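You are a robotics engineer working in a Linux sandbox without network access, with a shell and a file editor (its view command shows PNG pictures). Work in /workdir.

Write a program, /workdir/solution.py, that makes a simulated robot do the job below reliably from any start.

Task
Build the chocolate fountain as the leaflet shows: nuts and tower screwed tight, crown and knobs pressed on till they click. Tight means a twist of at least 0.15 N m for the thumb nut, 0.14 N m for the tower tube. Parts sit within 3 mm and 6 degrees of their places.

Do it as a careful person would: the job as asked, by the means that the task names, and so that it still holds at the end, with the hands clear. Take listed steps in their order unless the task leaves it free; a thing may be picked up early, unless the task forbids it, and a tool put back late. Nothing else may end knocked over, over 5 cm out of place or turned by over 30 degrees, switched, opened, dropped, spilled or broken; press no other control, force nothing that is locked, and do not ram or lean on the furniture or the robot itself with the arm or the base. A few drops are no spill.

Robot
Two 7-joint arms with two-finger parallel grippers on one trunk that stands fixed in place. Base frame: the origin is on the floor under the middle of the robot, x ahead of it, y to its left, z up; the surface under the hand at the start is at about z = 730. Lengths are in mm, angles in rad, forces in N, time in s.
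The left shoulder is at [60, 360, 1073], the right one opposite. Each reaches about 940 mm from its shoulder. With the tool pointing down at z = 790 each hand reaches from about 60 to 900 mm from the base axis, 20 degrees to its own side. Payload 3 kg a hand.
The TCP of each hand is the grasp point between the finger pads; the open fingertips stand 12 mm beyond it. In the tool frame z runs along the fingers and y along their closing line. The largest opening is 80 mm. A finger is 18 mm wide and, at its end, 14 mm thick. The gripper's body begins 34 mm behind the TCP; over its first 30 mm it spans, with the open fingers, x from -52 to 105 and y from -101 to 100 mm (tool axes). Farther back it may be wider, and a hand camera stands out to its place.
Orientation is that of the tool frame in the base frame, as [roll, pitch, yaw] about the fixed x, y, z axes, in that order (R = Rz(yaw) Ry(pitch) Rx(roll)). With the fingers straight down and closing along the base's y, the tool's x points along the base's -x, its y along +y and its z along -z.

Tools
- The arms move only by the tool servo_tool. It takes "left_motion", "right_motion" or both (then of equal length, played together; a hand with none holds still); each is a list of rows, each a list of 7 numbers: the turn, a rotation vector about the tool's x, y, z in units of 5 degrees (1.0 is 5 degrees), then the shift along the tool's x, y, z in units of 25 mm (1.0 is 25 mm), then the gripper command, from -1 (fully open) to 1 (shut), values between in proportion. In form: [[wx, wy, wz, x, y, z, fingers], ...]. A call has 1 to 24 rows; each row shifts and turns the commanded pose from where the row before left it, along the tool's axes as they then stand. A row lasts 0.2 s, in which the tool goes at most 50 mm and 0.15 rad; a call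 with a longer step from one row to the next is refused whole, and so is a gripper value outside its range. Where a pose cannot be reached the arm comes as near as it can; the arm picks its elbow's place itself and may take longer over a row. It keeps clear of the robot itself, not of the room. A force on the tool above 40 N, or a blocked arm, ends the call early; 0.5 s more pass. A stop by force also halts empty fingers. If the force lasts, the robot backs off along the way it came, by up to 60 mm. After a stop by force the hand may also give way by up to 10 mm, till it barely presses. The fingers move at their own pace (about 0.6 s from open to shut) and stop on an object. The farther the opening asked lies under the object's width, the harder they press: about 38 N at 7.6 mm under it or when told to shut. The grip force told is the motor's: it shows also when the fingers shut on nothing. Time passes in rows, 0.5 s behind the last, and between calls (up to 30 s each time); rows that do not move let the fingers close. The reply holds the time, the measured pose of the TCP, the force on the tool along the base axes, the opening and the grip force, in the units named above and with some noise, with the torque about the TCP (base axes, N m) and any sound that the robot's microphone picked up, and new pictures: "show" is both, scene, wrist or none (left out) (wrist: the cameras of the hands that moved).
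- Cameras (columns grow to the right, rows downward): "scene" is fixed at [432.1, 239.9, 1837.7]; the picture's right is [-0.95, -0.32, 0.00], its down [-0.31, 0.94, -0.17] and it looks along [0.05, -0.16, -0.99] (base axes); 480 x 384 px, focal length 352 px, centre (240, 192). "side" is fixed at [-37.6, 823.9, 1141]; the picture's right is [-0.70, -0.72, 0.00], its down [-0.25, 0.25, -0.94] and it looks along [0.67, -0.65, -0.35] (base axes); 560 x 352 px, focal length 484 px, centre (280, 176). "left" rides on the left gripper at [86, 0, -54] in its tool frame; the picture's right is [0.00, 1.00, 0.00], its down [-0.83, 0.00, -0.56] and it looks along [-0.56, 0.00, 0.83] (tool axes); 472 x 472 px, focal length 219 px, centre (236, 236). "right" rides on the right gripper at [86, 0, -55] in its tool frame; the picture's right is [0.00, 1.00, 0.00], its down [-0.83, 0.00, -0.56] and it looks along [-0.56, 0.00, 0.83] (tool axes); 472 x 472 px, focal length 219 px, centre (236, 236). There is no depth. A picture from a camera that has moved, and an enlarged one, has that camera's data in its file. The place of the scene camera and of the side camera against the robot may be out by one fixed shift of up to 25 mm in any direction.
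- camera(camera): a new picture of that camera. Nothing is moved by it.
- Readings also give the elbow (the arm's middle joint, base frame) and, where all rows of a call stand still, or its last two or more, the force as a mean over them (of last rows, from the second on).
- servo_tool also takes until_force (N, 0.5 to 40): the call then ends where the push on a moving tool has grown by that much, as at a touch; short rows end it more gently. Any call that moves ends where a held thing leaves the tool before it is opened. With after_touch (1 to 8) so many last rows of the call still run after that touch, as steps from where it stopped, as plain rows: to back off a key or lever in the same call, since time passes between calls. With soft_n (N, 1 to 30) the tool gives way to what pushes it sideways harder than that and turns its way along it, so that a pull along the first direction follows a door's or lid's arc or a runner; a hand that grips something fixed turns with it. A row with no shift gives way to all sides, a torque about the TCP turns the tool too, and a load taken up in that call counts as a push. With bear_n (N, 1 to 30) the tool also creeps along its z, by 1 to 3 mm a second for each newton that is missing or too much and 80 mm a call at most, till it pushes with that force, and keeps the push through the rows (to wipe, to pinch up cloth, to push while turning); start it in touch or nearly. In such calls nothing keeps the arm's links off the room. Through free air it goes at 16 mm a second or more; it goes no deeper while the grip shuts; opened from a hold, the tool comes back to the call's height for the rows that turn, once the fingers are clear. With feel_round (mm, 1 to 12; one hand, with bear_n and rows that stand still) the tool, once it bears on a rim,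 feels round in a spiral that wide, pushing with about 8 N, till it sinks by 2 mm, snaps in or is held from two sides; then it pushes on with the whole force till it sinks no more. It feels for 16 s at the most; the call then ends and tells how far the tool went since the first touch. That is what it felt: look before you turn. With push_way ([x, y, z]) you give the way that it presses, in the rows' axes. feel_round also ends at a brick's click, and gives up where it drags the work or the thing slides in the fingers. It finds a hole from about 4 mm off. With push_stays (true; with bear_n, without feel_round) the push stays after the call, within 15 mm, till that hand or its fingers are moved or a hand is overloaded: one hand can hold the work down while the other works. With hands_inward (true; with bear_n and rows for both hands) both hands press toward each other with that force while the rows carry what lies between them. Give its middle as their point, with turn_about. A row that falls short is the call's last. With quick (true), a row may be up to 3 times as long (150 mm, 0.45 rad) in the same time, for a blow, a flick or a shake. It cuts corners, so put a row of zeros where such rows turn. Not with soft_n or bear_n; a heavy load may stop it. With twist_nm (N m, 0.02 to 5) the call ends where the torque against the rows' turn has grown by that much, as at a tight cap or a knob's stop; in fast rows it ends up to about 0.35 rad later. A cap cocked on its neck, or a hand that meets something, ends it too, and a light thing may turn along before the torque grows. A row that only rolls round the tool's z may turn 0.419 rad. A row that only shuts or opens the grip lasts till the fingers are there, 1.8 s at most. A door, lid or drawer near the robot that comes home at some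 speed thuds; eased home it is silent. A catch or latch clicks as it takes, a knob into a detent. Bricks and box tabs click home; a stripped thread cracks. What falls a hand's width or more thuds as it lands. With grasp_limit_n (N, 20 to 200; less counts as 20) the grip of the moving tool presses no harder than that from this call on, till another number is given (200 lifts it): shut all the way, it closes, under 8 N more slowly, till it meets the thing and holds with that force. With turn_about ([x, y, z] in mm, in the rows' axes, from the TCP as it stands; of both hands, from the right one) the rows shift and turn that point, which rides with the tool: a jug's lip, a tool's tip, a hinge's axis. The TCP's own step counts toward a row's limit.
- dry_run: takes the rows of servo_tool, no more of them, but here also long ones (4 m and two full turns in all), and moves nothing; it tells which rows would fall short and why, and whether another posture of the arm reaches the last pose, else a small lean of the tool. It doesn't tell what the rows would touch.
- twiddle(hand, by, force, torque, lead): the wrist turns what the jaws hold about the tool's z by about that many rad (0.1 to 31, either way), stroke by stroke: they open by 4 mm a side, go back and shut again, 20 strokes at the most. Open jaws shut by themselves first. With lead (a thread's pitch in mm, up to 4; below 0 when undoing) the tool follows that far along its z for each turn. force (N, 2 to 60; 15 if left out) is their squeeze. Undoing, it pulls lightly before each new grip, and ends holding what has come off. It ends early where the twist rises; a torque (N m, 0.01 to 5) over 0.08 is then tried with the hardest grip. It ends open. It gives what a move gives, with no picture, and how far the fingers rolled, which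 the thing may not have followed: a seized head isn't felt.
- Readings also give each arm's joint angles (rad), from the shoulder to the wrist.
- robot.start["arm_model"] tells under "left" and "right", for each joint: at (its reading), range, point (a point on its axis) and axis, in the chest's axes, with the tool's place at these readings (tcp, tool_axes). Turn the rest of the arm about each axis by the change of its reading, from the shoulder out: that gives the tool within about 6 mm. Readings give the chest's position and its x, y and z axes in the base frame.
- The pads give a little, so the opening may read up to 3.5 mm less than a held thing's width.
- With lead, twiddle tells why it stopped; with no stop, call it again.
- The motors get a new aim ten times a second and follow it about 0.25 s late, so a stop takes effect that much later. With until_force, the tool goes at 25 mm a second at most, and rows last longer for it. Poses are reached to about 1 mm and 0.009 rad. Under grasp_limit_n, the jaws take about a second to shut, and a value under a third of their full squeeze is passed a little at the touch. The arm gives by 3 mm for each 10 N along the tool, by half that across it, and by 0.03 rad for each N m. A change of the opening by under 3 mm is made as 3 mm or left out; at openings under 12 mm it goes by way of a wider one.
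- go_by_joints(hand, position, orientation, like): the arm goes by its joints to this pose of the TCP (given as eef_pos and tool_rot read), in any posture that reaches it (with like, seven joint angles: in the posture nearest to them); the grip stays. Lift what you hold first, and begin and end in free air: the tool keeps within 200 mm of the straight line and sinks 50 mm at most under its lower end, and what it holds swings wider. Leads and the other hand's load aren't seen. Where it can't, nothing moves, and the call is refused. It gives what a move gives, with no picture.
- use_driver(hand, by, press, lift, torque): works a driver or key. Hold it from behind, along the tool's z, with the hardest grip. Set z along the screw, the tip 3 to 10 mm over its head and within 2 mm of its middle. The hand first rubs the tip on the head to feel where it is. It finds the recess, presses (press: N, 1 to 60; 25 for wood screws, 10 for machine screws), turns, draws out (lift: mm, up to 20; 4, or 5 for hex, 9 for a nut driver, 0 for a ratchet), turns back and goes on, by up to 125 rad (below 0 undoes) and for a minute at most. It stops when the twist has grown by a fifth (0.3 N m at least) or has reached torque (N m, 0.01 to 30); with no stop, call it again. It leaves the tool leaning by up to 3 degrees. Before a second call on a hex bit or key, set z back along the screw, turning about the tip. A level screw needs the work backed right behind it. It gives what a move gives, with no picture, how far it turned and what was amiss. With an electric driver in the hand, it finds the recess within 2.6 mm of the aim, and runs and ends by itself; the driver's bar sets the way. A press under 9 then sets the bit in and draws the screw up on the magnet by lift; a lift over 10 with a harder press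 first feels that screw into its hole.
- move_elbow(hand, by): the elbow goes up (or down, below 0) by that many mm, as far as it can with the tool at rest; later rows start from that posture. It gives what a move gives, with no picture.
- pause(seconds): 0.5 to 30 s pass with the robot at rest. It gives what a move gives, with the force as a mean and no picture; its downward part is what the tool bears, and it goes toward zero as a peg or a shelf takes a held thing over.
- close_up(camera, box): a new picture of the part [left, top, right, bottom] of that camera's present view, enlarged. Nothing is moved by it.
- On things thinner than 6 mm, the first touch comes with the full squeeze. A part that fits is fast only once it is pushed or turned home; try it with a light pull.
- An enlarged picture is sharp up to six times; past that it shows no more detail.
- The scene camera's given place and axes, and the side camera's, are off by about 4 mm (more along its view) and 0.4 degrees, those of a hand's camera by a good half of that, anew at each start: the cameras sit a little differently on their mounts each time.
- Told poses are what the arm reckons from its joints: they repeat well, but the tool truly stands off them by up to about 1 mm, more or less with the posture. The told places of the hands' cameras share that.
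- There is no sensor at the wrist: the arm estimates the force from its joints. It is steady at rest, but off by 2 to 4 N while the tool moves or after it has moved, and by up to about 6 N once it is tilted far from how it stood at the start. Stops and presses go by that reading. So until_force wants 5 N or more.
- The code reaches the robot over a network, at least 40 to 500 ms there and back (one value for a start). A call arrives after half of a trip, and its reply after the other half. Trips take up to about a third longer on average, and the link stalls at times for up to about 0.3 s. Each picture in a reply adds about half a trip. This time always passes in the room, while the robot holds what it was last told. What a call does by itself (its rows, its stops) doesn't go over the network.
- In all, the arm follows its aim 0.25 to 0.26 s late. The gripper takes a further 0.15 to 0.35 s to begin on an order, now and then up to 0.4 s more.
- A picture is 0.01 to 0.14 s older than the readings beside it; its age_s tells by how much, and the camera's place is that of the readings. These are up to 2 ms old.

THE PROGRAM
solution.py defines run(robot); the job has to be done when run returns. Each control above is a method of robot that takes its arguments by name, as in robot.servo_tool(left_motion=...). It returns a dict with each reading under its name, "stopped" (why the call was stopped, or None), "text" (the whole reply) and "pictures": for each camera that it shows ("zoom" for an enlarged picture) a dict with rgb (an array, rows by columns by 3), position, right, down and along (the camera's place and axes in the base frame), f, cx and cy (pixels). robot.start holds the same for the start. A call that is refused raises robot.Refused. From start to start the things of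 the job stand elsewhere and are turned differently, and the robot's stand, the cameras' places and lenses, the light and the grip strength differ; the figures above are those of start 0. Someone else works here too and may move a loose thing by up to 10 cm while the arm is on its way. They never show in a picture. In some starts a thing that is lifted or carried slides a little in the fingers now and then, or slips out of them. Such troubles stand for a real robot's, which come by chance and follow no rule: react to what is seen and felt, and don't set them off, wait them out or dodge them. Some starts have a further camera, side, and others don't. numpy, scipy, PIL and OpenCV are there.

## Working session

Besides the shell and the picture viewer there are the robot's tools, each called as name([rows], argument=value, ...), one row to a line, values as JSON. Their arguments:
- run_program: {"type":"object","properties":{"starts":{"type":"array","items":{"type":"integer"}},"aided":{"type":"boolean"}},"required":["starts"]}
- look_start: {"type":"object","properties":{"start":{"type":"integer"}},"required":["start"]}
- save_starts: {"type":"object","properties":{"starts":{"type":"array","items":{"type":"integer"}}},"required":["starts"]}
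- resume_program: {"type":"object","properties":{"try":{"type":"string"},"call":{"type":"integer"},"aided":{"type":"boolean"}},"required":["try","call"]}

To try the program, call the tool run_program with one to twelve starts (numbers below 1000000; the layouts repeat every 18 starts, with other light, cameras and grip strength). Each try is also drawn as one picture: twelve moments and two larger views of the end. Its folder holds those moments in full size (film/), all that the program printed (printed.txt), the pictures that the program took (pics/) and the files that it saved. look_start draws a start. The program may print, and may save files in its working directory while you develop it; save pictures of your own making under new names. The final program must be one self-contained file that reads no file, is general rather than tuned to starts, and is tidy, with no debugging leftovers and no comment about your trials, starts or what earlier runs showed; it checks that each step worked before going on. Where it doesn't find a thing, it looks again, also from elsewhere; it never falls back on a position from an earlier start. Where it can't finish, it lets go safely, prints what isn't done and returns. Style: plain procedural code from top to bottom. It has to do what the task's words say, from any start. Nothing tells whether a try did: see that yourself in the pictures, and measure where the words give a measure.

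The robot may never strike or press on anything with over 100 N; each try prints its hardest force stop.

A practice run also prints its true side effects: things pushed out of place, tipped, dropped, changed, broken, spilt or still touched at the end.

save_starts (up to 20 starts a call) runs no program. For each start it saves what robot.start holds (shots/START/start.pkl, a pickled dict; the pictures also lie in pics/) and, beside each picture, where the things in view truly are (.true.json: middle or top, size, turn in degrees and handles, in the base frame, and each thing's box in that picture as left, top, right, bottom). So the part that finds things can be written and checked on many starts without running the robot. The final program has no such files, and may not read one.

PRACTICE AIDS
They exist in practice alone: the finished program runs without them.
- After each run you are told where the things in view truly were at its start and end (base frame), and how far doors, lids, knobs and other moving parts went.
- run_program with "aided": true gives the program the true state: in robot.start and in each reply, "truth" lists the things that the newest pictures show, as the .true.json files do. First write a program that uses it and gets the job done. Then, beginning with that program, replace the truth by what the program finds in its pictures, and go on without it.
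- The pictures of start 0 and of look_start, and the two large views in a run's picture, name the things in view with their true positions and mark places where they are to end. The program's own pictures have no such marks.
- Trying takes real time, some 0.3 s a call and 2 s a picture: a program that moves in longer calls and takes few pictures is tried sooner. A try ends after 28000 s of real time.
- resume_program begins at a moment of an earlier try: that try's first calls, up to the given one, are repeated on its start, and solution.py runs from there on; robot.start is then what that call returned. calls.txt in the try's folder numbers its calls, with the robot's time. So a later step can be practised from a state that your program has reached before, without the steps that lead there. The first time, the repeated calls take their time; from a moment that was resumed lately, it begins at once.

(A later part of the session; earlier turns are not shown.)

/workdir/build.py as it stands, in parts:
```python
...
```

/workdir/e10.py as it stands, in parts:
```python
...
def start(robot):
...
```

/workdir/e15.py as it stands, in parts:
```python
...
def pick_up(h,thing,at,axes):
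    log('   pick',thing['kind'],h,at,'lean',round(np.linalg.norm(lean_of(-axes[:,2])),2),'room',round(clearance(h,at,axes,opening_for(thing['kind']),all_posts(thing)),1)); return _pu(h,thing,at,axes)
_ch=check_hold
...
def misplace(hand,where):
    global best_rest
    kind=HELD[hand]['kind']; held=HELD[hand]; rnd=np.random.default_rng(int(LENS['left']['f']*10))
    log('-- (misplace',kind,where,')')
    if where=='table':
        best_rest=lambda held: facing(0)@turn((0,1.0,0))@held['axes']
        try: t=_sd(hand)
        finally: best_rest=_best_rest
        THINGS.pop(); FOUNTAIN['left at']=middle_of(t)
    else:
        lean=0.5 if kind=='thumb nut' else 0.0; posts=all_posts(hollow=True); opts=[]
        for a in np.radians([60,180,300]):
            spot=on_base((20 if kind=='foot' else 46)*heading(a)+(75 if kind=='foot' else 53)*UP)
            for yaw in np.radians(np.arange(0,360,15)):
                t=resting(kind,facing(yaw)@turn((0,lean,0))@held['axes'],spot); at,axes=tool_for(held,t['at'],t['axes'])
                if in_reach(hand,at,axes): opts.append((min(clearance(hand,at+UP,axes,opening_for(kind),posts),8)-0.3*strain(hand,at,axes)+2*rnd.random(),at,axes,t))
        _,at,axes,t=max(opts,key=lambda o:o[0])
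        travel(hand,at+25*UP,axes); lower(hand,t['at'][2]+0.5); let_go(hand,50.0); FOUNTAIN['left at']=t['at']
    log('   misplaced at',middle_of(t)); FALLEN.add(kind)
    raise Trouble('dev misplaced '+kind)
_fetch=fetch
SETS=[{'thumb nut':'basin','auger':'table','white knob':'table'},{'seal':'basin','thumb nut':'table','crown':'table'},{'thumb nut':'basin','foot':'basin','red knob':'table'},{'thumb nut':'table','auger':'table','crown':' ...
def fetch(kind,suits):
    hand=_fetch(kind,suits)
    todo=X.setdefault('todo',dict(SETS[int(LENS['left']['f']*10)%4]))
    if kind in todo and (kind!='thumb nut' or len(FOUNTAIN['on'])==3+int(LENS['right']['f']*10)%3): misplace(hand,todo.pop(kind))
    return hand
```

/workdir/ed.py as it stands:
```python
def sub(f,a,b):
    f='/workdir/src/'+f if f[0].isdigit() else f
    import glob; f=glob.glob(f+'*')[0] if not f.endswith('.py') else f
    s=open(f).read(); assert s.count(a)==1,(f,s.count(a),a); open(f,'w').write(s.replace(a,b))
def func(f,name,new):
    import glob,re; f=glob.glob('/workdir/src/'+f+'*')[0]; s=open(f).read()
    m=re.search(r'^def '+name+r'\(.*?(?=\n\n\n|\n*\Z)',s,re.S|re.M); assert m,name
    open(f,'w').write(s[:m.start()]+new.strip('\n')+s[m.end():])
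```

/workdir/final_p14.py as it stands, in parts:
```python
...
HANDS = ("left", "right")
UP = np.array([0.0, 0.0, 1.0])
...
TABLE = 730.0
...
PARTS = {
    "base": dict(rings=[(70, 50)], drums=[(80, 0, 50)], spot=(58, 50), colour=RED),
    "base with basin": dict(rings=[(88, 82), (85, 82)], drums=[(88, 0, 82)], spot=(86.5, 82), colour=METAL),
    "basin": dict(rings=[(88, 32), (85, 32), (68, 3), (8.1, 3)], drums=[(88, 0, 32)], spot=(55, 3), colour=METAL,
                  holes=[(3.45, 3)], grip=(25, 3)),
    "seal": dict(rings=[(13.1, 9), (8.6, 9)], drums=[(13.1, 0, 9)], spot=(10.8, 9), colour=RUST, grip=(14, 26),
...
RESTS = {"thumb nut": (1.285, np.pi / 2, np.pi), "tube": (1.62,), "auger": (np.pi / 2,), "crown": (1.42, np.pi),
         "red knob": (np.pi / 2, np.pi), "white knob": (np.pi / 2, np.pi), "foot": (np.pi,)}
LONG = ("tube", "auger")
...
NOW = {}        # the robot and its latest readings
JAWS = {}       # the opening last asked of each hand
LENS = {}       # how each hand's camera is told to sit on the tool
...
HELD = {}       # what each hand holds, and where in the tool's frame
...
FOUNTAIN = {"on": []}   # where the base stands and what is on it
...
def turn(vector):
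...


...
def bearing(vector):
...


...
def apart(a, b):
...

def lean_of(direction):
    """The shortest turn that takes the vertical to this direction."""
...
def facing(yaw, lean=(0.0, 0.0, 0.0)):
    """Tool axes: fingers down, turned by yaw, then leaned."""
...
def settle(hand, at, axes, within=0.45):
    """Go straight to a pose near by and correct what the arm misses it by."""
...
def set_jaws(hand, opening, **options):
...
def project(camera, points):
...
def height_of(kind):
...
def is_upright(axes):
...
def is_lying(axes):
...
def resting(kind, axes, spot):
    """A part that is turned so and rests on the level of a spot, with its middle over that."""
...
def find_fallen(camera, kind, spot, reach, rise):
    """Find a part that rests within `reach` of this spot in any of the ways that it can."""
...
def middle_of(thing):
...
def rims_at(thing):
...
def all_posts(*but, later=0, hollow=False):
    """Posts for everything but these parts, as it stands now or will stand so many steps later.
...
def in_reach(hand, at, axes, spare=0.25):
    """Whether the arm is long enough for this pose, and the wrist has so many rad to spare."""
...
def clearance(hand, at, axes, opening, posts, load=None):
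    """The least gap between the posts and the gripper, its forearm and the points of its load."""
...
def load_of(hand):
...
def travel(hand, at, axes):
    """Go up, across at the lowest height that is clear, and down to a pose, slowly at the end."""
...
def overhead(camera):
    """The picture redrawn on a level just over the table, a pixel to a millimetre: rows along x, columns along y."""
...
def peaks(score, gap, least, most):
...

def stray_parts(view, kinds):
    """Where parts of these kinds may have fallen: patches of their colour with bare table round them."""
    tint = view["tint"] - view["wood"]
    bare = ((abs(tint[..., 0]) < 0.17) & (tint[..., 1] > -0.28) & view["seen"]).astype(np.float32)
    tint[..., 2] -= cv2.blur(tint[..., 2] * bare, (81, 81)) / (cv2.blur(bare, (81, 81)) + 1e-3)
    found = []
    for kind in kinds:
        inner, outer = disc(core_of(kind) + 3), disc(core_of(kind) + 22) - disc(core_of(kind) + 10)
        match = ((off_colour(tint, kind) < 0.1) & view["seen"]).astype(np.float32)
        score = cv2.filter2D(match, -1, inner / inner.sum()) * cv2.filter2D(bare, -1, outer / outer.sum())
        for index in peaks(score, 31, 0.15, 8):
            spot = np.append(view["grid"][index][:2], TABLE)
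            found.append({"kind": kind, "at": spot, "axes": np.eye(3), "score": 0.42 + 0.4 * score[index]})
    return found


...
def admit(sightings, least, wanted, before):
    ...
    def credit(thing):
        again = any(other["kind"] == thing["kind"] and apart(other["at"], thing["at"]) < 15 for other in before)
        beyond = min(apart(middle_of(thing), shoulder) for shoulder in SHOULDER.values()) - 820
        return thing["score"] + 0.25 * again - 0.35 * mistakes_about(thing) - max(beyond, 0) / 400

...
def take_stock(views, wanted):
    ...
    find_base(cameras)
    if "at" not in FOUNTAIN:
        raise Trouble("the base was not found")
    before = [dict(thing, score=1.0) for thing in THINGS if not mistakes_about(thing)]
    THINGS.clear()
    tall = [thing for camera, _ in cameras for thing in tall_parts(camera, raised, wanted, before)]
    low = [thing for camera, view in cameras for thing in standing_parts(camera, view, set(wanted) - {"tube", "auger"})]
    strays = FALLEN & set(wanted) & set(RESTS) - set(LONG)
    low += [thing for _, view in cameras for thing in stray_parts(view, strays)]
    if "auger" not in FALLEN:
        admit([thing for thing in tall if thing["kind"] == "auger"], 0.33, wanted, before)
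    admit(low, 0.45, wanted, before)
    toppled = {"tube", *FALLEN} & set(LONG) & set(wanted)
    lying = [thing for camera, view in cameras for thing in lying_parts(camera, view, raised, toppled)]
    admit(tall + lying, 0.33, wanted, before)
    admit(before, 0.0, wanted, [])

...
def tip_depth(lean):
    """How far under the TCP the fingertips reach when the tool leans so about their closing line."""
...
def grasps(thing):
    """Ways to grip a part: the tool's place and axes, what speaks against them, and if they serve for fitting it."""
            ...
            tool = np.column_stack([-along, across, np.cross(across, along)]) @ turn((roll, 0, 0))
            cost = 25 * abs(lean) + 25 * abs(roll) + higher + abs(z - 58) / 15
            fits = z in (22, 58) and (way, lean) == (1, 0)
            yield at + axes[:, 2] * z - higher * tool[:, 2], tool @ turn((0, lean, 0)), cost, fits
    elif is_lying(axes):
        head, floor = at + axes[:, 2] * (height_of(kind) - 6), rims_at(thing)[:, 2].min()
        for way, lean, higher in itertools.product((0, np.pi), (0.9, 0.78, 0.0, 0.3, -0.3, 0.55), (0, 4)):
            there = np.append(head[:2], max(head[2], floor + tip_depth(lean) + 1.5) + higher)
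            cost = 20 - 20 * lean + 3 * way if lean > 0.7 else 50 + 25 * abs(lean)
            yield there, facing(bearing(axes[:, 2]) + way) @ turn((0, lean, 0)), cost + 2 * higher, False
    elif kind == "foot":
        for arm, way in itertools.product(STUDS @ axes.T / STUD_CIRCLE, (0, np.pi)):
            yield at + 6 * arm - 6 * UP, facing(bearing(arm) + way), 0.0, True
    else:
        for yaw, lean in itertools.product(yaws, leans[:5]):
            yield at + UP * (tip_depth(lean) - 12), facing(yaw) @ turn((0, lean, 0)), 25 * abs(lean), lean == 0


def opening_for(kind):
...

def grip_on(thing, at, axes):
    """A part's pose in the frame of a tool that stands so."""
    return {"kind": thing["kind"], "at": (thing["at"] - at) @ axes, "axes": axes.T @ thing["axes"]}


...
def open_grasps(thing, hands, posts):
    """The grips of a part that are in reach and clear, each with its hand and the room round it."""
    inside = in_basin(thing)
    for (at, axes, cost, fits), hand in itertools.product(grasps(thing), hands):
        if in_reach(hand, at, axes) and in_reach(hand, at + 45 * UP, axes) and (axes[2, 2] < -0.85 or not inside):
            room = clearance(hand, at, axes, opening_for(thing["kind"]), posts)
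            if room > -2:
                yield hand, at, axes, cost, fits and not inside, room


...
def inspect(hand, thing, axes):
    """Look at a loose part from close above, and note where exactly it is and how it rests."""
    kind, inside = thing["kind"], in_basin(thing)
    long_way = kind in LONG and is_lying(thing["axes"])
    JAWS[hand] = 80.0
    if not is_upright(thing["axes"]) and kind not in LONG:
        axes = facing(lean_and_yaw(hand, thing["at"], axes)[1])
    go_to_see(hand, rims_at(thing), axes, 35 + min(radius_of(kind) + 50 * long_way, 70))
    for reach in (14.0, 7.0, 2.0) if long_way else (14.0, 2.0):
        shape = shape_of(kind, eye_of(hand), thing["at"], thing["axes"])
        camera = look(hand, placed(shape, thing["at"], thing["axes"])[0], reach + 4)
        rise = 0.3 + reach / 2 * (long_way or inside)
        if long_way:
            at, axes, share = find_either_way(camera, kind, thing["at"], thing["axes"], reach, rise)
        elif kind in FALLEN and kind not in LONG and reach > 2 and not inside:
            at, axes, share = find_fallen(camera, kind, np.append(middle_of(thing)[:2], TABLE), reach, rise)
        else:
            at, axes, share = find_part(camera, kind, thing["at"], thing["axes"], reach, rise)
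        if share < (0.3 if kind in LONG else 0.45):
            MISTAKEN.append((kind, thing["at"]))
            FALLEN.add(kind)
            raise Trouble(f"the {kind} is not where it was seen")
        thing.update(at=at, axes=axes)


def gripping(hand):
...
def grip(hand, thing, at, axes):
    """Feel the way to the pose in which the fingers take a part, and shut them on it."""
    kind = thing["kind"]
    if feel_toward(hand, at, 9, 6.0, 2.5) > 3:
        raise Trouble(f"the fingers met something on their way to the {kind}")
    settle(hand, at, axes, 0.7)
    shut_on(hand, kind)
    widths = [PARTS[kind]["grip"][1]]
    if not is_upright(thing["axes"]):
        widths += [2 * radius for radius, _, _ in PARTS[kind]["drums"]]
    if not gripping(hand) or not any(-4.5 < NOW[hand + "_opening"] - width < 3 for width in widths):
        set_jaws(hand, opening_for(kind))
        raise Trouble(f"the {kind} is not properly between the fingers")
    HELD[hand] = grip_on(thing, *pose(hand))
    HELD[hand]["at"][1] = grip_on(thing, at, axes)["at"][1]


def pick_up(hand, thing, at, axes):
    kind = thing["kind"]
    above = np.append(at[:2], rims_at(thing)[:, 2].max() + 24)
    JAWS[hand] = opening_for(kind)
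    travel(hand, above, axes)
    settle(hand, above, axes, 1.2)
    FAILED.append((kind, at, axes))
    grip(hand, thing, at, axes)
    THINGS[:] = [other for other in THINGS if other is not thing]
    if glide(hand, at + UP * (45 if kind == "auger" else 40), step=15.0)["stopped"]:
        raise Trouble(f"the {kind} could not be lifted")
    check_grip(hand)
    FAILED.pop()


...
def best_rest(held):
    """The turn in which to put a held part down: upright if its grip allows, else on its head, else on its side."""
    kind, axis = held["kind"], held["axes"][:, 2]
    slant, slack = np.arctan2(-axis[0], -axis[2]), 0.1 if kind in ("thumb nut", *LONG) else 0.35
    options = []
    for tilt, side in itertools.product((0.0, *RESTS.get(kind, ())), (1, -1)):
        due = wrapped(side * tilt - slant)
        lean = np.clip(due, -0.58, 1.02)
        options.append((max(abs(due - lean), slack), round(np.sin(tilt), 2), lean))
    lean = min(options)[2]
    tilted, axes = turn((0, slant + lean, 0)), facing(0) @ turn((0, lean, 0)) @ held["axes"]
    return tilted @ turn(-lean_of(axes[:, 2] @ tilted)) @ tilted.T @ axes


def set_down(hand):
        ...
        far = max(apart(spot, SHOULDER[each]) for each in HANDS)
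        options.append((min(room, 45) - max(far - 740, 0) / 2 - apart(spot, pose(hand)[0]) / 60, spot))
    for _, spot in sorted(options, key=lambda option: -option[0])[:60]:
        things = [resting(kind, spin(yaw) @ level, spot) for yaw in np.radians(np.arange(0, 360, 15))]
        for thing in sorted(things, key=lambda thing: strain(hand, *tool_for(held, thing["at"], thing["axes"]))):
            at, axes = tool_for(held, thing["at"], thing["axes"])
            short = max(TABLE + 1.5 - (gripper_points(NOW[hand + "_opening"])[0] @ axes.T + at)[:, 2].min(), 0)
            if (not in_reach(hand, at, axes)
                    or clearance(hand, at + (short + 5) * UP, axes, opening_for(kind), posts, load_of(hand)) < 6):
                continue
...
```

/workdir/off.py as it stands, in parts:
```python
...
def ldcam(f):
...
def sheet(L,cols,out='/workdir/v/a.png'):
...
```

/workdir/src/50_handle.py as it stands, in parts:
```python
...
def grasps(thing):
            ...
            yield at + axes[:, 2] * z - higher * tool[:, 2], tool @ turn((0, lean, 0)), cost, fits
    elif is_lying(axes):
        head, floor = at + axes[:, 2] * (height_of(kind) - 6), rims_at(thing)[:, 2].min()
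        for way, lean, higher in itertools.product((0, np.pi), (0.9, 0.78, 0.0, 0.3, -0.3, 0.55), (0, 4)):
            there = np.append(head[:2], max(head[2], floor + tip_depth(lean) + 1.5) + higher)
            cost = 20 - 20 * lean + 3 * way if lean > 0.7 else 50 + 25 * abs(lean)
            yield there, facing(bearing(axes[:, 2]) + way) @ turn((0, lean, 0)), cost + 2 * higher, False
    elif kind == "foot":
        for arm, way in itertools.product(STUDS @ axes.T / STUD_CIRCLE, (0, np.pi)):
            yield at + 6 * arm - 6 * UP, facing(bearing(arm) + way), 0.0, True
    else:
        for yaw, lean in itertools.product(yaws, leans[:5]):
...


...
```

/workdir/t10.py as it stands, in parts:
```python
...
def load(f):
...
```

```bash
cd /workdir && for s in 324 327 330 333 335 338; do echo "== $s"; grep -n -E "^SURVEY|^   put at|^   misplaced|TROUBLE" runs/044_start$s/log.txt | cut -c1-95 | sed 's/^\([0-9]*\):SURVEY.*/\1:SURVEY/' | tr '\n' ';' | cut -c1-1100; echo; ls -S runs/044_start$s/c*.pkl | head -24 | sed 's/.*\///' | sort | tr '\n' ' '; echo; done
```

```text
== 324
7:SURVEY;13:!! TROUBLE the left camera could not be measured;21:SURVEY;120:   misplaced at [680.6  166.03 816.69];121:!! TROUBLE dev misplaced foot;326:   put at [ 600. -160.  730.];404:   misplaced at [624.56 151.89 799.28];405:!! TROUBLE dev misplaced thumb nut;827:!! TROUBLE no hand can get at the thumb nut;1217:!! TROUBLE no hand can get at the thumb nut;2093:SURVEY;2129:!! TROUBLE the thumb nut is not where it was seen;2555:!! TROUBLE the thumb nut is not where it was seen;3303:SURVEY;3339:!! TROUBLE the thumb nut is not where it was seen;4055:SURVEY;4091:!! TROUBLE the thumb nut is not where it was seen;

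c001.pkl c002.pkl c003.pkl c008.pkl c012.pkl c020.pkl c021.pkl c022.pkl c027.pkl c031.pkl c198.pkl c199.pkl c200.pkl c205.pkl c209.pkl c227.pkl c229.pkl c234.pkl c238.pkl c249.pkl c250.pkl c251.pkl c256.pkl c260.pkl 
== 327
7:SURVEY;51:   put at [ 420. -140.  730.];122:   misplaced at [546.16  -0.43 816.64];123:!! TROUBLE dev misplaced foot;327:   put at [460. 160. 730.];407:   misplaced at [518.8   -1.98 799.32];408:!! TROUBLE dev misplaced thumb nut;722:   put at [493.44 116.4  737.07];772:   put at [480. 120. 730.];870:!! TROUBLE the thumb nut is not where it was seen;878:SURVEY;914:!! TROUBLE the thumb nut is not where it was seen;922:SURVEY;1239:   misplaced at [ 420.   -200.    745.03];1240:!! TROUBLE dev misplaced red knob;1250:SURVEY;1291:   put at [ 420.69 -199.6   748.08];

c001.pkl c003.pkl c008.pkl c012.pkl c104.pkl c132.pkl c184.pkl c249.pkl c256.pkl c260.pkl c267.pkl c269.pkl c274.pkl c278.pkl c323.pkl c351.pkl c372.pkl c374.pkl c391.pkl c393.pkl c433.pkl c435.pkl c505.pkl c509.pkl 
== 330
7:SURVEY;43:!! TROUBLE the fingers met something on their way to the basin;51:SURVEY;120:!! TROUBLE the left hand did not get where it was sent;130:SURVEY;138:!! TROUBLE the foot is not where it was seen;148:SURVEY;234:   misplaced at [571.92 -32.99 799.32];235:!! TROUBLE dev misplaced thumb nut;500:!! TROUBLE early the thumb nut is not where it was seen;797:!! TROUBLE early the thumb nut is not where it was seen;1417:SURVEY;1507:!! TROUBLE the thumb nut is not where it was seen;1515:SURVEY;1517:!! TROUBLE no hand can get at the thumb nut;1524:SURVEY;1560:!! TROUBLE the thumb nut is not where it was seen;

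c008.pkl c012.pkl c048.pkl c052.pkl c066.pkl c072.pkl c109.pkl c110.pkl c115.pkl c119.pkl c133.pkl c137.pkl c154.pkl c209.pkl c216.pkl c223.pkl c225.pkl c228.pkl c233.pkl c237.pkl c268.pkl c272.pkl c282.pkl c286.pkl 
== 333
7:SURVEY;108:   misplaced at [695.51  -0.69 816.72];109:!! TROUBLE dev misplaced foot;314:   put at [520. 220. 730.];389:   misplaced at [670.7   -0.7  799.28];390:!! TROUBLE dev misplaced thumb nut;812:!! TROUBLE no hand can get at the thumb nut;1330:!! TROUBLE no hand can get at the thumb nut;1820:!! TROUBLE the thumb nut is not where it was seen;2728:SURVEY;2764:!! TROUBLE the thumb nut is not where it was seen;3672:SURVEY;3708:!! TROUBLE the thumb nut is not where it was seen;4616:SURVEY;4706:!! TROUBLE the thumb nut is not where it was seen;4714:SURVEY;4750:!! TROUBLE the thumb nut is not where it was seen;

c002.pkl c003.pkl c008.pkl c012.pkl c171.pkl c174.pkl c184.pkl c185.pkl c186.pkl c191.pkl c195.pkl c207.pkl c208.pkl c213.pkl c217.pkl c225.pkl c228.pkl c229.pkl c230.pkl c235.pkl c239.pkl c264.pkl c270.pkl c274.pkl 
== 335
7:SURVEY;54:   put at [403.91  20.06 753.15];125:   misplaced at [618.51 117.82 816.61];126:!! TROUBLE dev misplaced foot;331:   put at [420. 320. 730.];410:   misplaced at [592.8  118.09 799.28];411:!! TROUBLE dev misplaced thumb nut;848:   put at [406.56 123.6  737.16];899:   put at [407.95 126.96 737.12];947:   put at [407.81 127.04 737.91];996:   put at [407.81 127.04 737.92];1045:   put at [407.79 127.05 738.05];1093:   put at [407.95 126.96 737.12];1141:   put at [407.95 126.96 737.12];1142:!! TROUBLE the thumb nut could not be taken in a useful grip;1150:SURVEY;1186:!! TROUBLE the thumb nut is not where it was seen;1194:SURVEY;1230:!! TROUBLE the thumb nut is not where it was seen;1240:SURVEY;1276:!! TROUBLE the thumb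 nut is not where it was seen;1284:SURVEY;1376:!! TROUBLE the thumb nut is not where it was seen;1384:SURVEY;1435:   put at [410.16 110.16 737.12];1483:   put at [410.16 110.16 737.12];1531:   put at [410.16 110.16 737.12];1579:   put at [410.16 110.16 737.11];1628:   put at [410.16 110.16 737.11];1676:   put at [410.16 110.16 737.12];1677:!! TROUBLE the thumb nut

c002.pkl c008.pkl c012.pkl c287.pkl c294.pkl c298.pkl c305.pkl c307.pkl c312.pkl c316.pkl c327.pkl c332.pkl c336.pkl c344.pkl c350.pkl c354.pkl c380.pkl c387.pkl c391.pkl c482.pkl c483.pkl c484.pkl c489.pkl c493.pkl 
== 338
7:SURVEY;103:!! TROUBLE the left hand did not get where it was sent;113:SURVEY;197:   misplaced at [591.     9.96 799.3 ];198:!! TROUBLE dev misplaced thumb nut;701:   put at [560. 140. 730.];820:!! TROUBLE the tube is not where it was seen;828:SURVEY;844:!! TROUBLE the tube could not be lifted;854:SURVEY;1120:   misplaced at [ 460.   -260.    745.03];1121:!! TROUBLE dev misplaced red knob;1131:SURVEY;1168:   put at [ 461.55 -259.1   749.21];

c001.pkl c002.pkl c003.pkl c008.pkl c012.pkl c089.pkl c094.pkl c098.pkl c168.pkl c170.pkl c229.pkl c231.pkl c236.pkl c240.pkl c254.pkl c255.pkl c256.pkl c261.pkl c265.pkl c279.pkl c318.pkl c471.pkl c476.pkl c480.pkl 
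```

```bash
cd /workdir && cat > t50.py <<'E'
exec(open('off.py').read())
import sys
cases=[('044_start335',(294,298),'thumb nut'),('044_start335',(350,354),'thumb nut'),('044_start327',(505,509),'red knob'),('044_start338',(476,480),'red knob'),('044_start324',(205,209),'thumb nut')]
L=[]
for run,ns,kind in cases:
    for n in ns:
        c=ldcam(f'runs/{run}/c{n:03d}.pkl'); v=overhead(c)
        for t in stray_parts(v,[kind])[:4]:
            t0=time.time(); at,axes,share=find_fallen(c,kind,t['at'],8.0,0.5)
            th=dict(kind=kind,at=at,axes=axes)
            print(run[-3:],n,kind,t['at'][:2],round(t['score'],2),'share',round(share,2),middle_of(th),axes[2,2].round(2),round(time.time()-t0,1))
            p=project(c,t['at']+10*UP).astype(int); im=np.pad(c['rgb'],((40,40),(40,40),(0,0)))[p[1]:p[1]+80,p[0]:p[0]+80,::-1].astype(np.uint8)
            im=cv2.resize(im,(140,140)); cv2.putText(im,f'{t["score"]:.2f} {share:.2f}',(2,14),0,0.45,(0,255,0)); L.append(im)
sheet(L,8)
E
python3 t50.py
```

```text
335 294 thumb nut [490. 231.] 0.71 share 0.8 [492.96 232.52 744.5 ] 1.0 7.9
335 294 thumb nut [490. 232.] 0.71 share 0.8 [492.96 232.52 744.5 ] 1.0 7.0
335 294 thumb nut [490. 230.] 0.71 share 0.8 [492.97 232.52 744.5 ] 1.0 8.2
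335 294 thumb nut [491. 232.] 0.71 share 0.8 [492.97 232.52 744.5 ] 1.0 8.2
335 298 thumb nut [ 390. -103.] 0.65 share 0.3 [ 385.53 -107.55  741.21] 0.28 7.5
335 298 thumb nut [ 388. -193.] 0.65 share 0.32 [ 383.05 -189.87  742.38] 0.0 7.5
335 298 thumb nut [555. -85.] 0.57 share 0.34 [553.92 -92.04 741.19] 0.28 7.0
335 298 thumb nut [ 670. -167.] 0.55 share 0.4 [ 671.96 -170.78  742.37] -0.0 8.3
335 350 thumb nut [494. 231.] 0.7 share 0.82 [492.99 232.44 744.5 ] 1.0 8.2
335 350 thumb nut [494. 232.] 0.7 share 0.82 [493.   232.45 744.5 ] 1.0 7.0
335 350 thumb nut [494. 233.] 0.7 share 0.81 [492.99 232.46 744.5 ] 1.0 8.0
335 350 thumb nut [494. 234.] 0.7 share 0.82 [492.98 232.46 744.5 ] 1.0 9.1
335 354 thumb nut [ 569. -331.] 0.53 share 0.29 [ 567.73 -330.36  741.21] 0.28 7.6
335 354 thumb nut [ 555. -380.] 0.51 share 0.35 [ 551.14 -379.89  741.2 ] 0.28 8.0
335 354 thumb nut [ 468. -504.] 0.5 share 0.2 [ 463.2  -504.24  742.37] -0.0 7.0
327 505 red knob [601.  60.] 0.58 share 0.17 [598.92  56.34 742.28] -0.0 3.9
327 505 red knob [528.  58.] 0.55 share 0.28 [528.83  54.46 742.28] -0.0 3.8
327 509 red knob [ 430. -197.] 0.65 share 0.62 [ 432.27 -196.31  742.27] -0.0 3.8
327 509 red knob [ 430. -196.] 0.65 share 0.62 [ 432.32 -196.32  742.27] 0.0 3.8
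327 509 red knob [ 431. -198.] 0.65 share 0.6 [ 432.41 -196.46  742.27] 0.0 4.6
327 509 red knob [ 431. -197.] 0.65 share 0.63 [ 432.38 -196.32  742.27] -0.0 3.9
338 476 red knob [602.  78.] 0.6 share 0.2 [595.28  70.4  738.5 ] 1.0 4.4
338 476 red knob [660.  83.] 0.56 share 0.18 [660.08  81.4  742.27] -0.0 4.0
338 480 red knob [ 465. -253.] 0.69 share 0.56 [ 465.67 -252.44  742.27] -0.0 5.6
338 480 red knob [ 465. -252.] 0.69 share 0.62 [ 465.87 -251.84  742.27] -0.0 4.2
338 480 red knob [ 465. -251.] 0.69 share 0.61 [ 465.59 -252.12  742.27] 0.0 3.7
338 480 red knob [ 466. -252.] 0.69 share 0.58 [ 465.51 -252.12  742.27] 0.0 3.9
324 205 thumb nut [479. 237.] 0.71 share 0.78 [481.08 239.65 744.5 ] 1.0 6.8
324 205 thumb nut [479. 236.] 0.71 share 0.78 [481.07 239.65 744.5 ] 1.0 6.0
324 205 thumb nut [482. 237.] 0.71 share 0.78 [481.09 239.65 744.5 ] 1.0 6.1
324 205 thumb nut [482. 236.] 0.71 share 0.78 [481.08 239.65 744.5 ] 1.0 7.6
324 209 thumb nut [375. -70.] 0.75 share 0.28 [367.61 -66.86 741.22] 0.28 6.5
324 209 thumb nut [ 379. -126.] 0.72 share 0.27 [ 381.95 -123.92  741.21] 0.28 7.4
324 209 thumb nut [995. -76.] 0.72 share 0.39 [996.93 -85.08 742.37] 0.0 6.8
324 209 thumb nut [1059.  -56.] 0.63 share 0.4 [1052.11  -45.8   744.46] 1.0 6.6
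```

View /workdir/v/a.png

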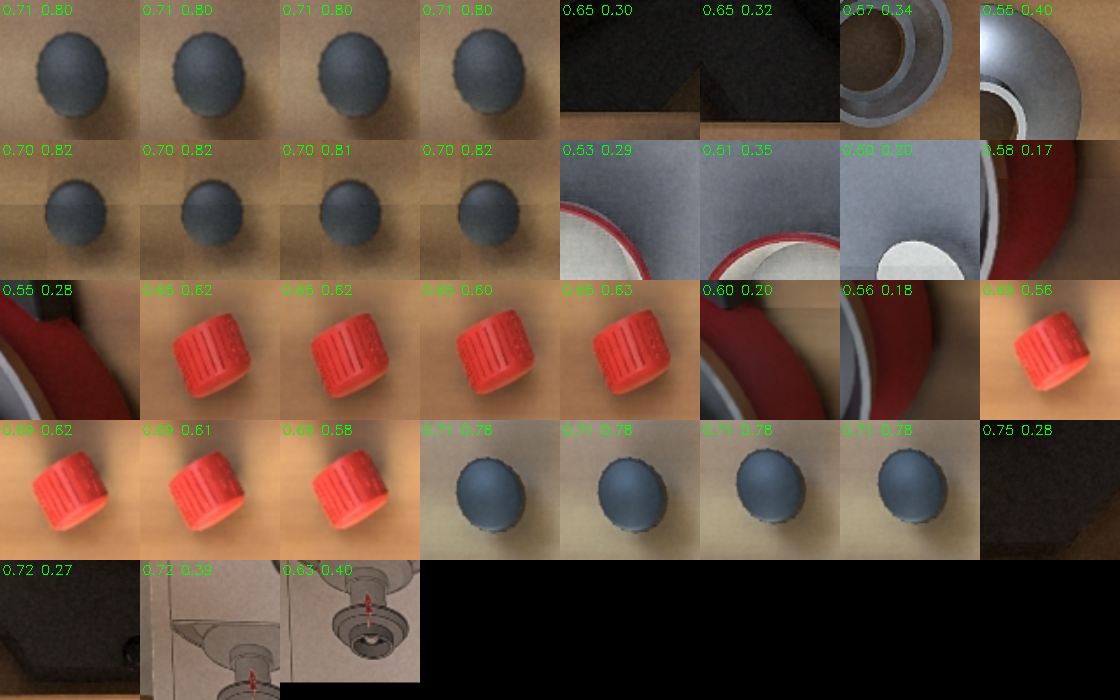

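```bash
cd /workdir && cp -r src src_ctx8 && for s in 324 327 330 333 335 338; do grep -E "again found" runs/044_start$s/log.txt | grep nut | head -2 | sed 's/array//g; s/  */ /g' | cut -c1-140; ls runs/044_start$s/ck_* | sed 's/.*ck_//' | tr '\n' ' '; echo; done; grep -A1 -B3 "is not where" runs/044_start330/log.txt | cut -c1-110 | sed -n '6,16p'
```

```text
-- (again found True [('thumb nut', ([621.38, 143.14, 798.6 ]), ([ 0.76, -0.64, 0.1 ]), 0.518796992481203)] )
-- (again found True [('thumb nut', ([621.2 , 143.01, 798.27]), ([ 0.76, -0.64, 0.09]), 0.556390977443609)] )
01.pkl 02.pkl 03.pkl 04.pkl 
-- (again found True [('thumb nut', ([512.26, 0.14, 792.07]), ([ 0.89, -0.32, 0.32]), 0.5118110236220472)] )
01.pkl 02.pkl 03.pkl 04.pkl 05.pkl 06.pkl 07.pkl 08.pkl 09.pkl 10.pkl 11.pkl 12.pkl 13.pkl 14.pkl 15.pkl 16.pkl 
-- (again found True [('thumb nut', ([566.92, -31.99, 797.17]), ([1. , 0.07, 0.05]), 0.6384615384615384)] )
-- (again found True [('thumb nut', ([566.82, -32.01, 797.38]), ([1. , 0.08, 0.05]), 0.6076923076923076)] )
01.pkl 02.pkl 03.pkl 04.pkl 05.pkl 
-- (again found True [('thumb nut', ([664.18, 9.35, 797.77]), ([0.81, 0.58, 0.04]), 0.6590909090909091)] )
-- (again found True [('thumb nut', ([664.33, 8.79, 797.39]), ([0.8 , 0.6 , 0.04]), 0.6363636363636364)] )
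01.pkl 02.pkl 03.pkl 04.pkl 05.pkl 
-- (again found True [('thumb nut', ([586.29, 114.84, 789.94]), ([ 0.93, -0.18, 0.3 ]), 0.5669291338582677)] )
01.pkl 02.pkl 03.pkl 04.pkl 05.pkl 
-- (again found True [('thumb nut', ([585.57, 4.74, 792.28]), ([0.7 , 0.28, 0.66]), 0.504424778761062)] )
01.pkl 02.pkl 03.pkl 04.pkl 05.pkl 06.pkl 07.pkl 08.pkl 09.pkl 10.pkl 11.pkl 12.pkl 13.pkl 14.pkl 15.pkl 16.pkl 
--
#211 dry every row is in reach
#212 servo right=17 t665 [650.5 -25.4 860.3] F[ 1.  -1.3 -1.7] M[0.05 0.13 0.12] o79.5 g0.0 j[-0.   0.8  0.7] 
    find thumb nut [566.07 -30.3  796.02] moved [-0.85  1.7  -1.15] share 0.43
!! TROUBLE early the thumb nut is not where it was seen
#214 servo right=17 t670 [ 380.2 -519.7 1059.9] F[ 0.5 -1.7 -0.1] M[0.21 0.19 0.02] o79.5 g0.1 j[-0.8 -0.6  0.
--
#218 dry every row is in reach
#219 servo right=17 t714 [651.3 -24.9 859.5] F[ 0.3 -1.5 -0.9] M[0.27 0.22 0.04] o79.5 g0.0 j[-0.1  0.8  0.7] 
    find thumb nut [566.11 -30.2  796.31] moved [-0.72  1.82 -1.07] share 0.44
!! TROUBLE early the thumb nut is not where it was seen
```

```bash
cd /workdir && cat > p15.py <<'E'
from ed import *
sub('40','''def stray_parts(view, kinds):
    """Where parts of these kinds may have fallen: patches of their colour with bare table round them."""''',
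'''def stray_parts(camera, view, kinds):
    """Where parts of these kinds may have fallen: patches of their colour on the table that their outline fits."""''')
sub('40','''        for index in peaks(score, 31, 0.15, 8):
            spot = np.append(view["grid"][index][:2], TABLE)
            found.append({"kind": kind, "at": spot, "axes": np.eye(3), "score": 0.42 + 0.4 * score[index]})''',
'''        for index in peaks(cv2.GaussianBlur(score, (0, 0), 2), 31, 0.15, 8):
            at, axes, share = find_fallen(camera, kind, np.append(view["grid"][index][:2], TABLE), 8.0, 0.5)
            found.append({"kind": kind, "at": at, "axes": axes, "score": share})''')
sub('40','''    low += [thing for _, view in cameras for thing in stray_parts(view, strays)]''','''    low += [thing for camera, view in cameras for thing in stray_parts(camera, view, strays)]''')
sub('40','''other["kind"] == thing["kind"] and apart(other["at"], thing["at"]) < 15 for other in before)''',
'''other["kind"] == thing["kind"] and apart(middle_of(other), middle_of(thing)) < 15
                    for other in before)''')
sub('50','''            cost = 20 - 20 * lean + 3 * way if lean > 0.7 else 50 + 25 * abs(lean)
            yield there, facing(bearing(axes[:, 2]) + way) @ turn((0, lean, 0)), cost + 2 * higher, False
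''','''            cost = 20 - 20 * lean if lean > 0.7 and not way else 50 + 25 * abs(lean)
            yield there, facing(bearing(axes[:, 2]) + way) @ turn((0, lean, 0)), cost + 2 * higher, False
        for way, lean, higher in itertools.product((-np.pi / 2, np.pi / 2), leans[:3], (0, 4)):
            there = np.append(middle_of(thing)[:2], floor + tip_depth(lean) + 2 + higher)
            yield there, facing(bearing(axes[:, 2]) + way) @ turn((0, lean, 0)), 60 + 25 * abs(lean) + higher, False
''')
sub('50','''def grip_on(thing''','''def is_end_to_end(held):
    return abs(held["axes"][1, 2]) > 0.7


def opening_round(held):
    """How far the fingers open to take or leave a part that lies so between them."""
    return height_of(held["kind"]) + 14 if is_end_to_end(held) else opening_for(held["kind"])


def grip_on(thing''')
sub('50','''room = clearance(hand, at, axes, opening_for(thing["kind"]), posts)''','''room = clearance(hand, at, axes, opening_round(grip_on(thing, at, axes)), posts)''')
sub('50','''        if share < (0.3 if kind in LONG else 0.45):''','''        if share < (0.3 if kind in LONG or inside else 0.45):''')
sub('50','''    widths = [PARTS[kind]["grip"][1]]
    if not is_upright(thing["axes"]):
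        widths += [2 * radius for radius, _, _ in PARTS[kind]["drums"]]
    if not gripping(hand) or not any(-4.5 < NOW[hand + "_opening"] - width < 3 for width in widths):
        set_jaws(hand, opening_for(kind))
''','''    held, widths = grip_on(thing, at, axes), [PARTS[kind]["grip"][1]]
    if not is_upright(thing["axes"]):
        widths += [2 * radius for radius, _, _ in PARTS[kind]["drums"]] + [height_of(kind) + 2] * is_end_to_end(held)
    if not gripping(hand) or not any(-4.5 < NOW[hand + "_opening"] - width < 3 for width in widths):
        set_jaws(hand, opening_round(held))
''')
sub('50','''    HELD[hand]["at"][1] = grip_on(thing, at, axes)["at"][1]''','''    HELD[hand]["at"][1] = held["at"][1]''')
sub('50','''    JAWS[hand] = opening_for(kind)
    travel(hand, above, axes)
    settle(hand, above, axes, 1.2)''','''    JAWS[hand] = opening_round(grip_on(thing, at, axes))
    travel(hand, above, axes)
    settle(hand, above, axes, 1.2)''')
sub('50','''    kind, axis = held["kind"], held["axes"][:, 2]
''','''    if is_end_to_end(held):
        return facing(0) @ held["axes"]
    kind, axis = held["kind"], held["axes"][:, 2]
''')
sub('50','''axes, opening_for(kind), posts, load_of(hand)) < 6)''','''axes, opening_round(held), posts, load_of(hand)) < 6)''')
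sub('50','''def is_end_to_end(held):
    return abs(held["axes"][1, 2]) > 0.7''','''def is_end_to_end(held):
    return bool(abs(held["axes"][1, 2]) > 0.7)''')
E
python3 p15.py && cat > t51.py <<'E'
exec(open('off.py').read())
for s,ck,at,ax in ((324,'04',[621.38,143.14,798.6],[.76,-.64,.1]),(333,'05',[664.18,9.35,797.77],[.81,.58,.04]),(330,'05',[566.92,-31.99,797.17],[1,.07,.05]),(327,'03',[512.26,.14,792.07],[.89,-.32,.32])):
    n,st,now=pickle.load(open(f'runs/044_start{s}/ck_{ck}.pkl','rb'))
    for k,v in st.items():
        if k=='X': continue
        g=globals()[k]; g.clear(); g.extend(v) if isinstance(g,list) else g.update(v)
    NOW.update(now)
    ax=np.array(ax)/np.linalg.norm(ax); t=dict(kind='thumb nut',at=np.array(at),axes=turn(lean_of(ax)))
    print(s,'local',(t['at']-FOUNTAIN['at'])@FOUNTAIN['axes'],(middle_of(t)-FOUNTAIN['at'])@FOUNTAIN['axes'],ax@FOUNTAIN['axes'],len(FOUNTAIN['on']))
    posts=all_posts(t)
    R=[(round(clearance('left',a,A,opening_round(grip_on(t,a,A)),posts),1),round(c),is_end_to_end(grip_on(t,a,A)),[h[0] for h in HANDS if in_reach(h,a,A)]) for a,A,c,f in grasps(t) if A[2,2]<-.85]
    print(sorted(R,reverse=True)[:5])
E
python3 t51.py
```

```text
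324 local [-48.65  -8.92  68.6 ] [-37.08 -17.54  70.05] [ 0.8  -0.59  0.1 ] 4
[(np.float64(1.9), 72, True, ['l']), (np.float64(1.9), 72, True, ['l']), (np.float64(0.8), 72, True, ['l', 'r']), (np.float64(0.8), 72, True, ['l', 'r']), (np.float64(0.8), 68, True, ['l', 'r'])]
333 local [-51.42  10.33  67.77] [-39.63  18.75  68.35] [0.81 0.58 0.04] 5
[(np.float64(-7.1), 64, True, ['r']), (np.float64(-7.1), 64, True, ['l', 'r']), (np.float64(-7.1), 60, True, ['r']), (np.float64(-7.1), 60, True, ['l', 'r']), (np.float64(-8.0), 72, True, ['r'])]
330 local [-50.5    0.35  67.17] [-36.16   2.37  67.89] [0.99 0.14 0.05] 5
[(np.float64(-6.2), 72, False, ['l', 'r']), (np.float64(-6.9), 64, False, ['l', 'r']), (np.float64(-7.0), 66, False, ['l', 'r']), (np.float64(-7.0), 66, False, ['l', 'r']), (np.float64(-7.3), 58, False, ['l', 'r'])]
327 local [-52.75   1.78  62.07] [-39.84  -2.92  66.72] [ 0.89 -0.32  0.32] 3
[(np.float64(3.5), 72, False, ['l', 'r']), (np.float64(1.9), 66, False, ['l', 'r']), (np.float64(1.9), 66, False, ['l', 'r']), (np.float64(-0.5), 64, False, ['l', 'r']), (np.float64(-0.5), 58, False, ['l', 'r'])]
```

```bash
cd /workdir && cat > p16.py <<'E'
from ed import *
s=open('src/50_handle.py').read()
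a=s.index('    elif is_lying(axes):\n        head, floor'); b=s.index('    elif kind == "foot":\n        for arm')
s=s[:a]+'''    elif is_lying(axes):
        head, middle, floor = height_of(kind) - 6, height_of(kind) / 2, rims_at(thing)[:, 2].min()
        holds = (head, 0), (head, np.pi), (5, 0), (5, np.pi), (middle, np.pi / 2), (middle, -np.pi / 2)
        for (z, way), lean, higher in itertools.product(holds, (0.9, 0.78, 0.0, 0.3, -0.3, 0.55), (0, 4)):
            there = at + axes[:, 2] * z
            there[2] = max(there[2], floor + tip_depth(lean) + 1.5) + higher
            rights_it = (z, way) == (head, 0) and lean > 0.7
            cost = 20 - 20 * lean if rights_it else 50 + 25 * abs(lean) + 6 * (z != head)
            yield there, facing(bearing(axes[:, 2]) + way) @ turn((0, lean, 0)), cost + 2 * higher, False
'''+s[b:]
open('src/50_handle.py','w').write(s)
E
python3 p16.py && python3 t51.py | sed 's/np.float64//g'
cat > t52.py <<'E'
import re
s=open('e15.py').read()
s=s.replace("SETS[int(LENS['left']['f']*10)%4]","SETS[int(sum(NOW['robot'].start['pictures']['left']['rgb'].ravel()[:997].astype(int)))%4]")
s=s.replace("""SETS=[{'thumb nut':'basin','auger':'table','white knob':'table'},{'seal':'basin','thumb nut':'table','crown':'table'},{'thumb nut':'basin','foot':'basin','red knob':'table'},{'thumb nut':'table','auger':'table','crown':'table'}]""",
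"""SETS=[{'thumb nut':'basin','auger':'table','white knob':'table'},{'seal':'basin','thumb nut':'table','crown':'table'},{'thumb nut':'basin','seal':'basin','crown':'table'},{'thumb nut':'table','auger':'table','crown':'table'}]""")
s=s.replace("int(LENS['right']['f']*10)%3","int(sum(NOW['robot'].start['pictures']['right']['rgb'].ravel()[:997].astype(int)))%3")
s=s.replace("rnd=np.random.default_rng(int(LENS['left']['f']*10))","rnd=np.random.default_rng(int(NOW['t']*10))")
s=s.replace("opening_for(thing['kind']),all_posts(thing)","opening_round(grip_on(thing,at,axes)),all_posts(thing)")
open('e16.py','w').write(s)
E
python3 t52.py; python3 build.py e16.py
```

```text
324 local [-48.65  -8.92  68.6 ] [-37.08 -17.54  70.05] [ 0.8  -0.59  0.1 ] 4
[((1.7), 72, True, ['l']), ((1.7), 72, True, ['l']), ((0.9), 78, True, ['l', 'r']), ((0.9), 70, True, ['l', 'r']), ((0.8), 72, True, ['l', 'r'])]
333 local [-51.42  10.33  67.77] [-39.63  18.75  68.35] [0.81 0.58 0.04] 5
[((-1.5), 78, False, ['l']), ((-1.5), 70, False, ['l']), ((-1.9), 72, False, ['l', 'r']), ((-1.9), 72, False, ['l', 'r']), ((-1.9), 64, False, ['l', 'r'])]
330 local [-50.5    0.35  67.17] [-36.16   2.37  67.89] [0.99 0.14 0.05] 5
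[((4.1), 64, False, ['l', 'r']), ((4.1), 64, False, ['l', 'r']), ((3.9), 78, False, ['l', 'r']), ((3.9), 72, False, ['l', 'r']), ((3.9), 72, False, ['l', 'r'])]
327 local [-52.75   1.78  62.07] [-39.84  -2.92  66.72] [ 0.89 -0.32  0.32] 3
[((3.5), 72, False, ['l', 'r']), ((2.2), 78, False, ['l', 'r']), ((1.9), 66, False, ['l', 'r']), ((1.9), 66, False, ['l', 'r']), ((1.1), 72, False, ['l', 'r'])]
```

```bash
cd /workdir && cat > p17.py <<'E'
from ed import *
func('50','opening_round','''
def opening_round(held):
    """How far the fingers open to take or leave a part that lies so between them."""
    kind, level = held["kind"], -held["at"] @ held["axes"][:, 2]
    if is_end_to_end(held):
        return height_of(kind) + 14
    radii = [radius for radius, low, high in PARTS[kind]["drums"] if low - 9 < level < high + 9]
    return round(2 * max(radii)) + 12 if radii and "holes" not in PARTS[kind] else opening_for(kind)
''')
E
python3 p17.py && python3 t51.py | sed 's/np.float64//g' | cut -c1-100; cat > t53.py <<'E'
exec(open('off.py').read())
for kind in PARTS:
    if 'grip' not in PARTS[kind]: continue
    out=[]
    for tilt in (0.0,*RESTS.get(kind,())):
        t=resting(kind,turn((0,tilt,0)),np.array([500,0,TABLE]))
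        out.append((round(tilt,2),sorted({opening_round(grip_on(t,a,A)) for a,A,c,f in grasps(t)})))
    print(kind,opening_for(kind),out)
E
python3 t53.py; python3 build.py e16.py
```

```text
324 local [-48.65  -8.92  68.6 ] [-37.08 -17.54  70.05] [ 0.8  -0.59  0.1 ] 4
[((1.7), 72, True, ['l']), ((1.7), 72, True, ['l']), ((1.7), 72, False, ['r']), ((1.7), 72, False, [
333 local [-51.42  10.33  67.77] [-39.63  18.75  68.35] [0.81 0.58 0.04] 5
[((-0.3), 72, False, ['l', 'r']), ((-0.3), 72, False, ['l', 'r']), ((-0.8), 78, False, ['l']), ((-1.
330 local [-50.5    0.35  67.17] [-36.16   2.37  67.89] [0.99 0.14 0.05] 5
[((4.1), 72, False, ['l', 'r']), ((4.1), 72, False, ['l', 'r']), ((4.1), 72, False, ['l', 'r']), ((4
327 local [-52.75   1.78  62.07] [-39.84  -2.92  66.72] [ 0.89 -0.32  0.32] 3
[((3.5), 72, False, ['l', 'r']), ((3.2), 64, False, ['l', 'r']), ((3.2), 64, False, ['l', 'r']), ((2
basin 22 [(0.0, [22])]
seal 38 [(0.0, [38])]
foot 55 [(0.0, [55]), (3.14, [55])]
thumb nut 37 [(0.0, [37]), (1.28, [27, 37, 43]), (1.57, [27, 37, 43]), (3.14, [27])]
tube 47 [(0.0, [47]), (1.62, [47])]
auger 25 [(0.0, [25]), (1.57, [39])]
large tier 55 [(0.0, [55])]
medium tier 55 [(0.0, [55])]
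small tier 55 [(0.0, [55])]
sleeve 55 [(0.0, [55])]
crown 64 [(0.0, [64]), (1.42, [44, 55, 64]), (3.14, [55])]
red knob 37 [(0.0, [37]), (1.57, [31, 37]), (3.14, [37])]
white knob 37 [(0.0, [37]), (1.57, [31, 37]), (3.14, [37])]
```

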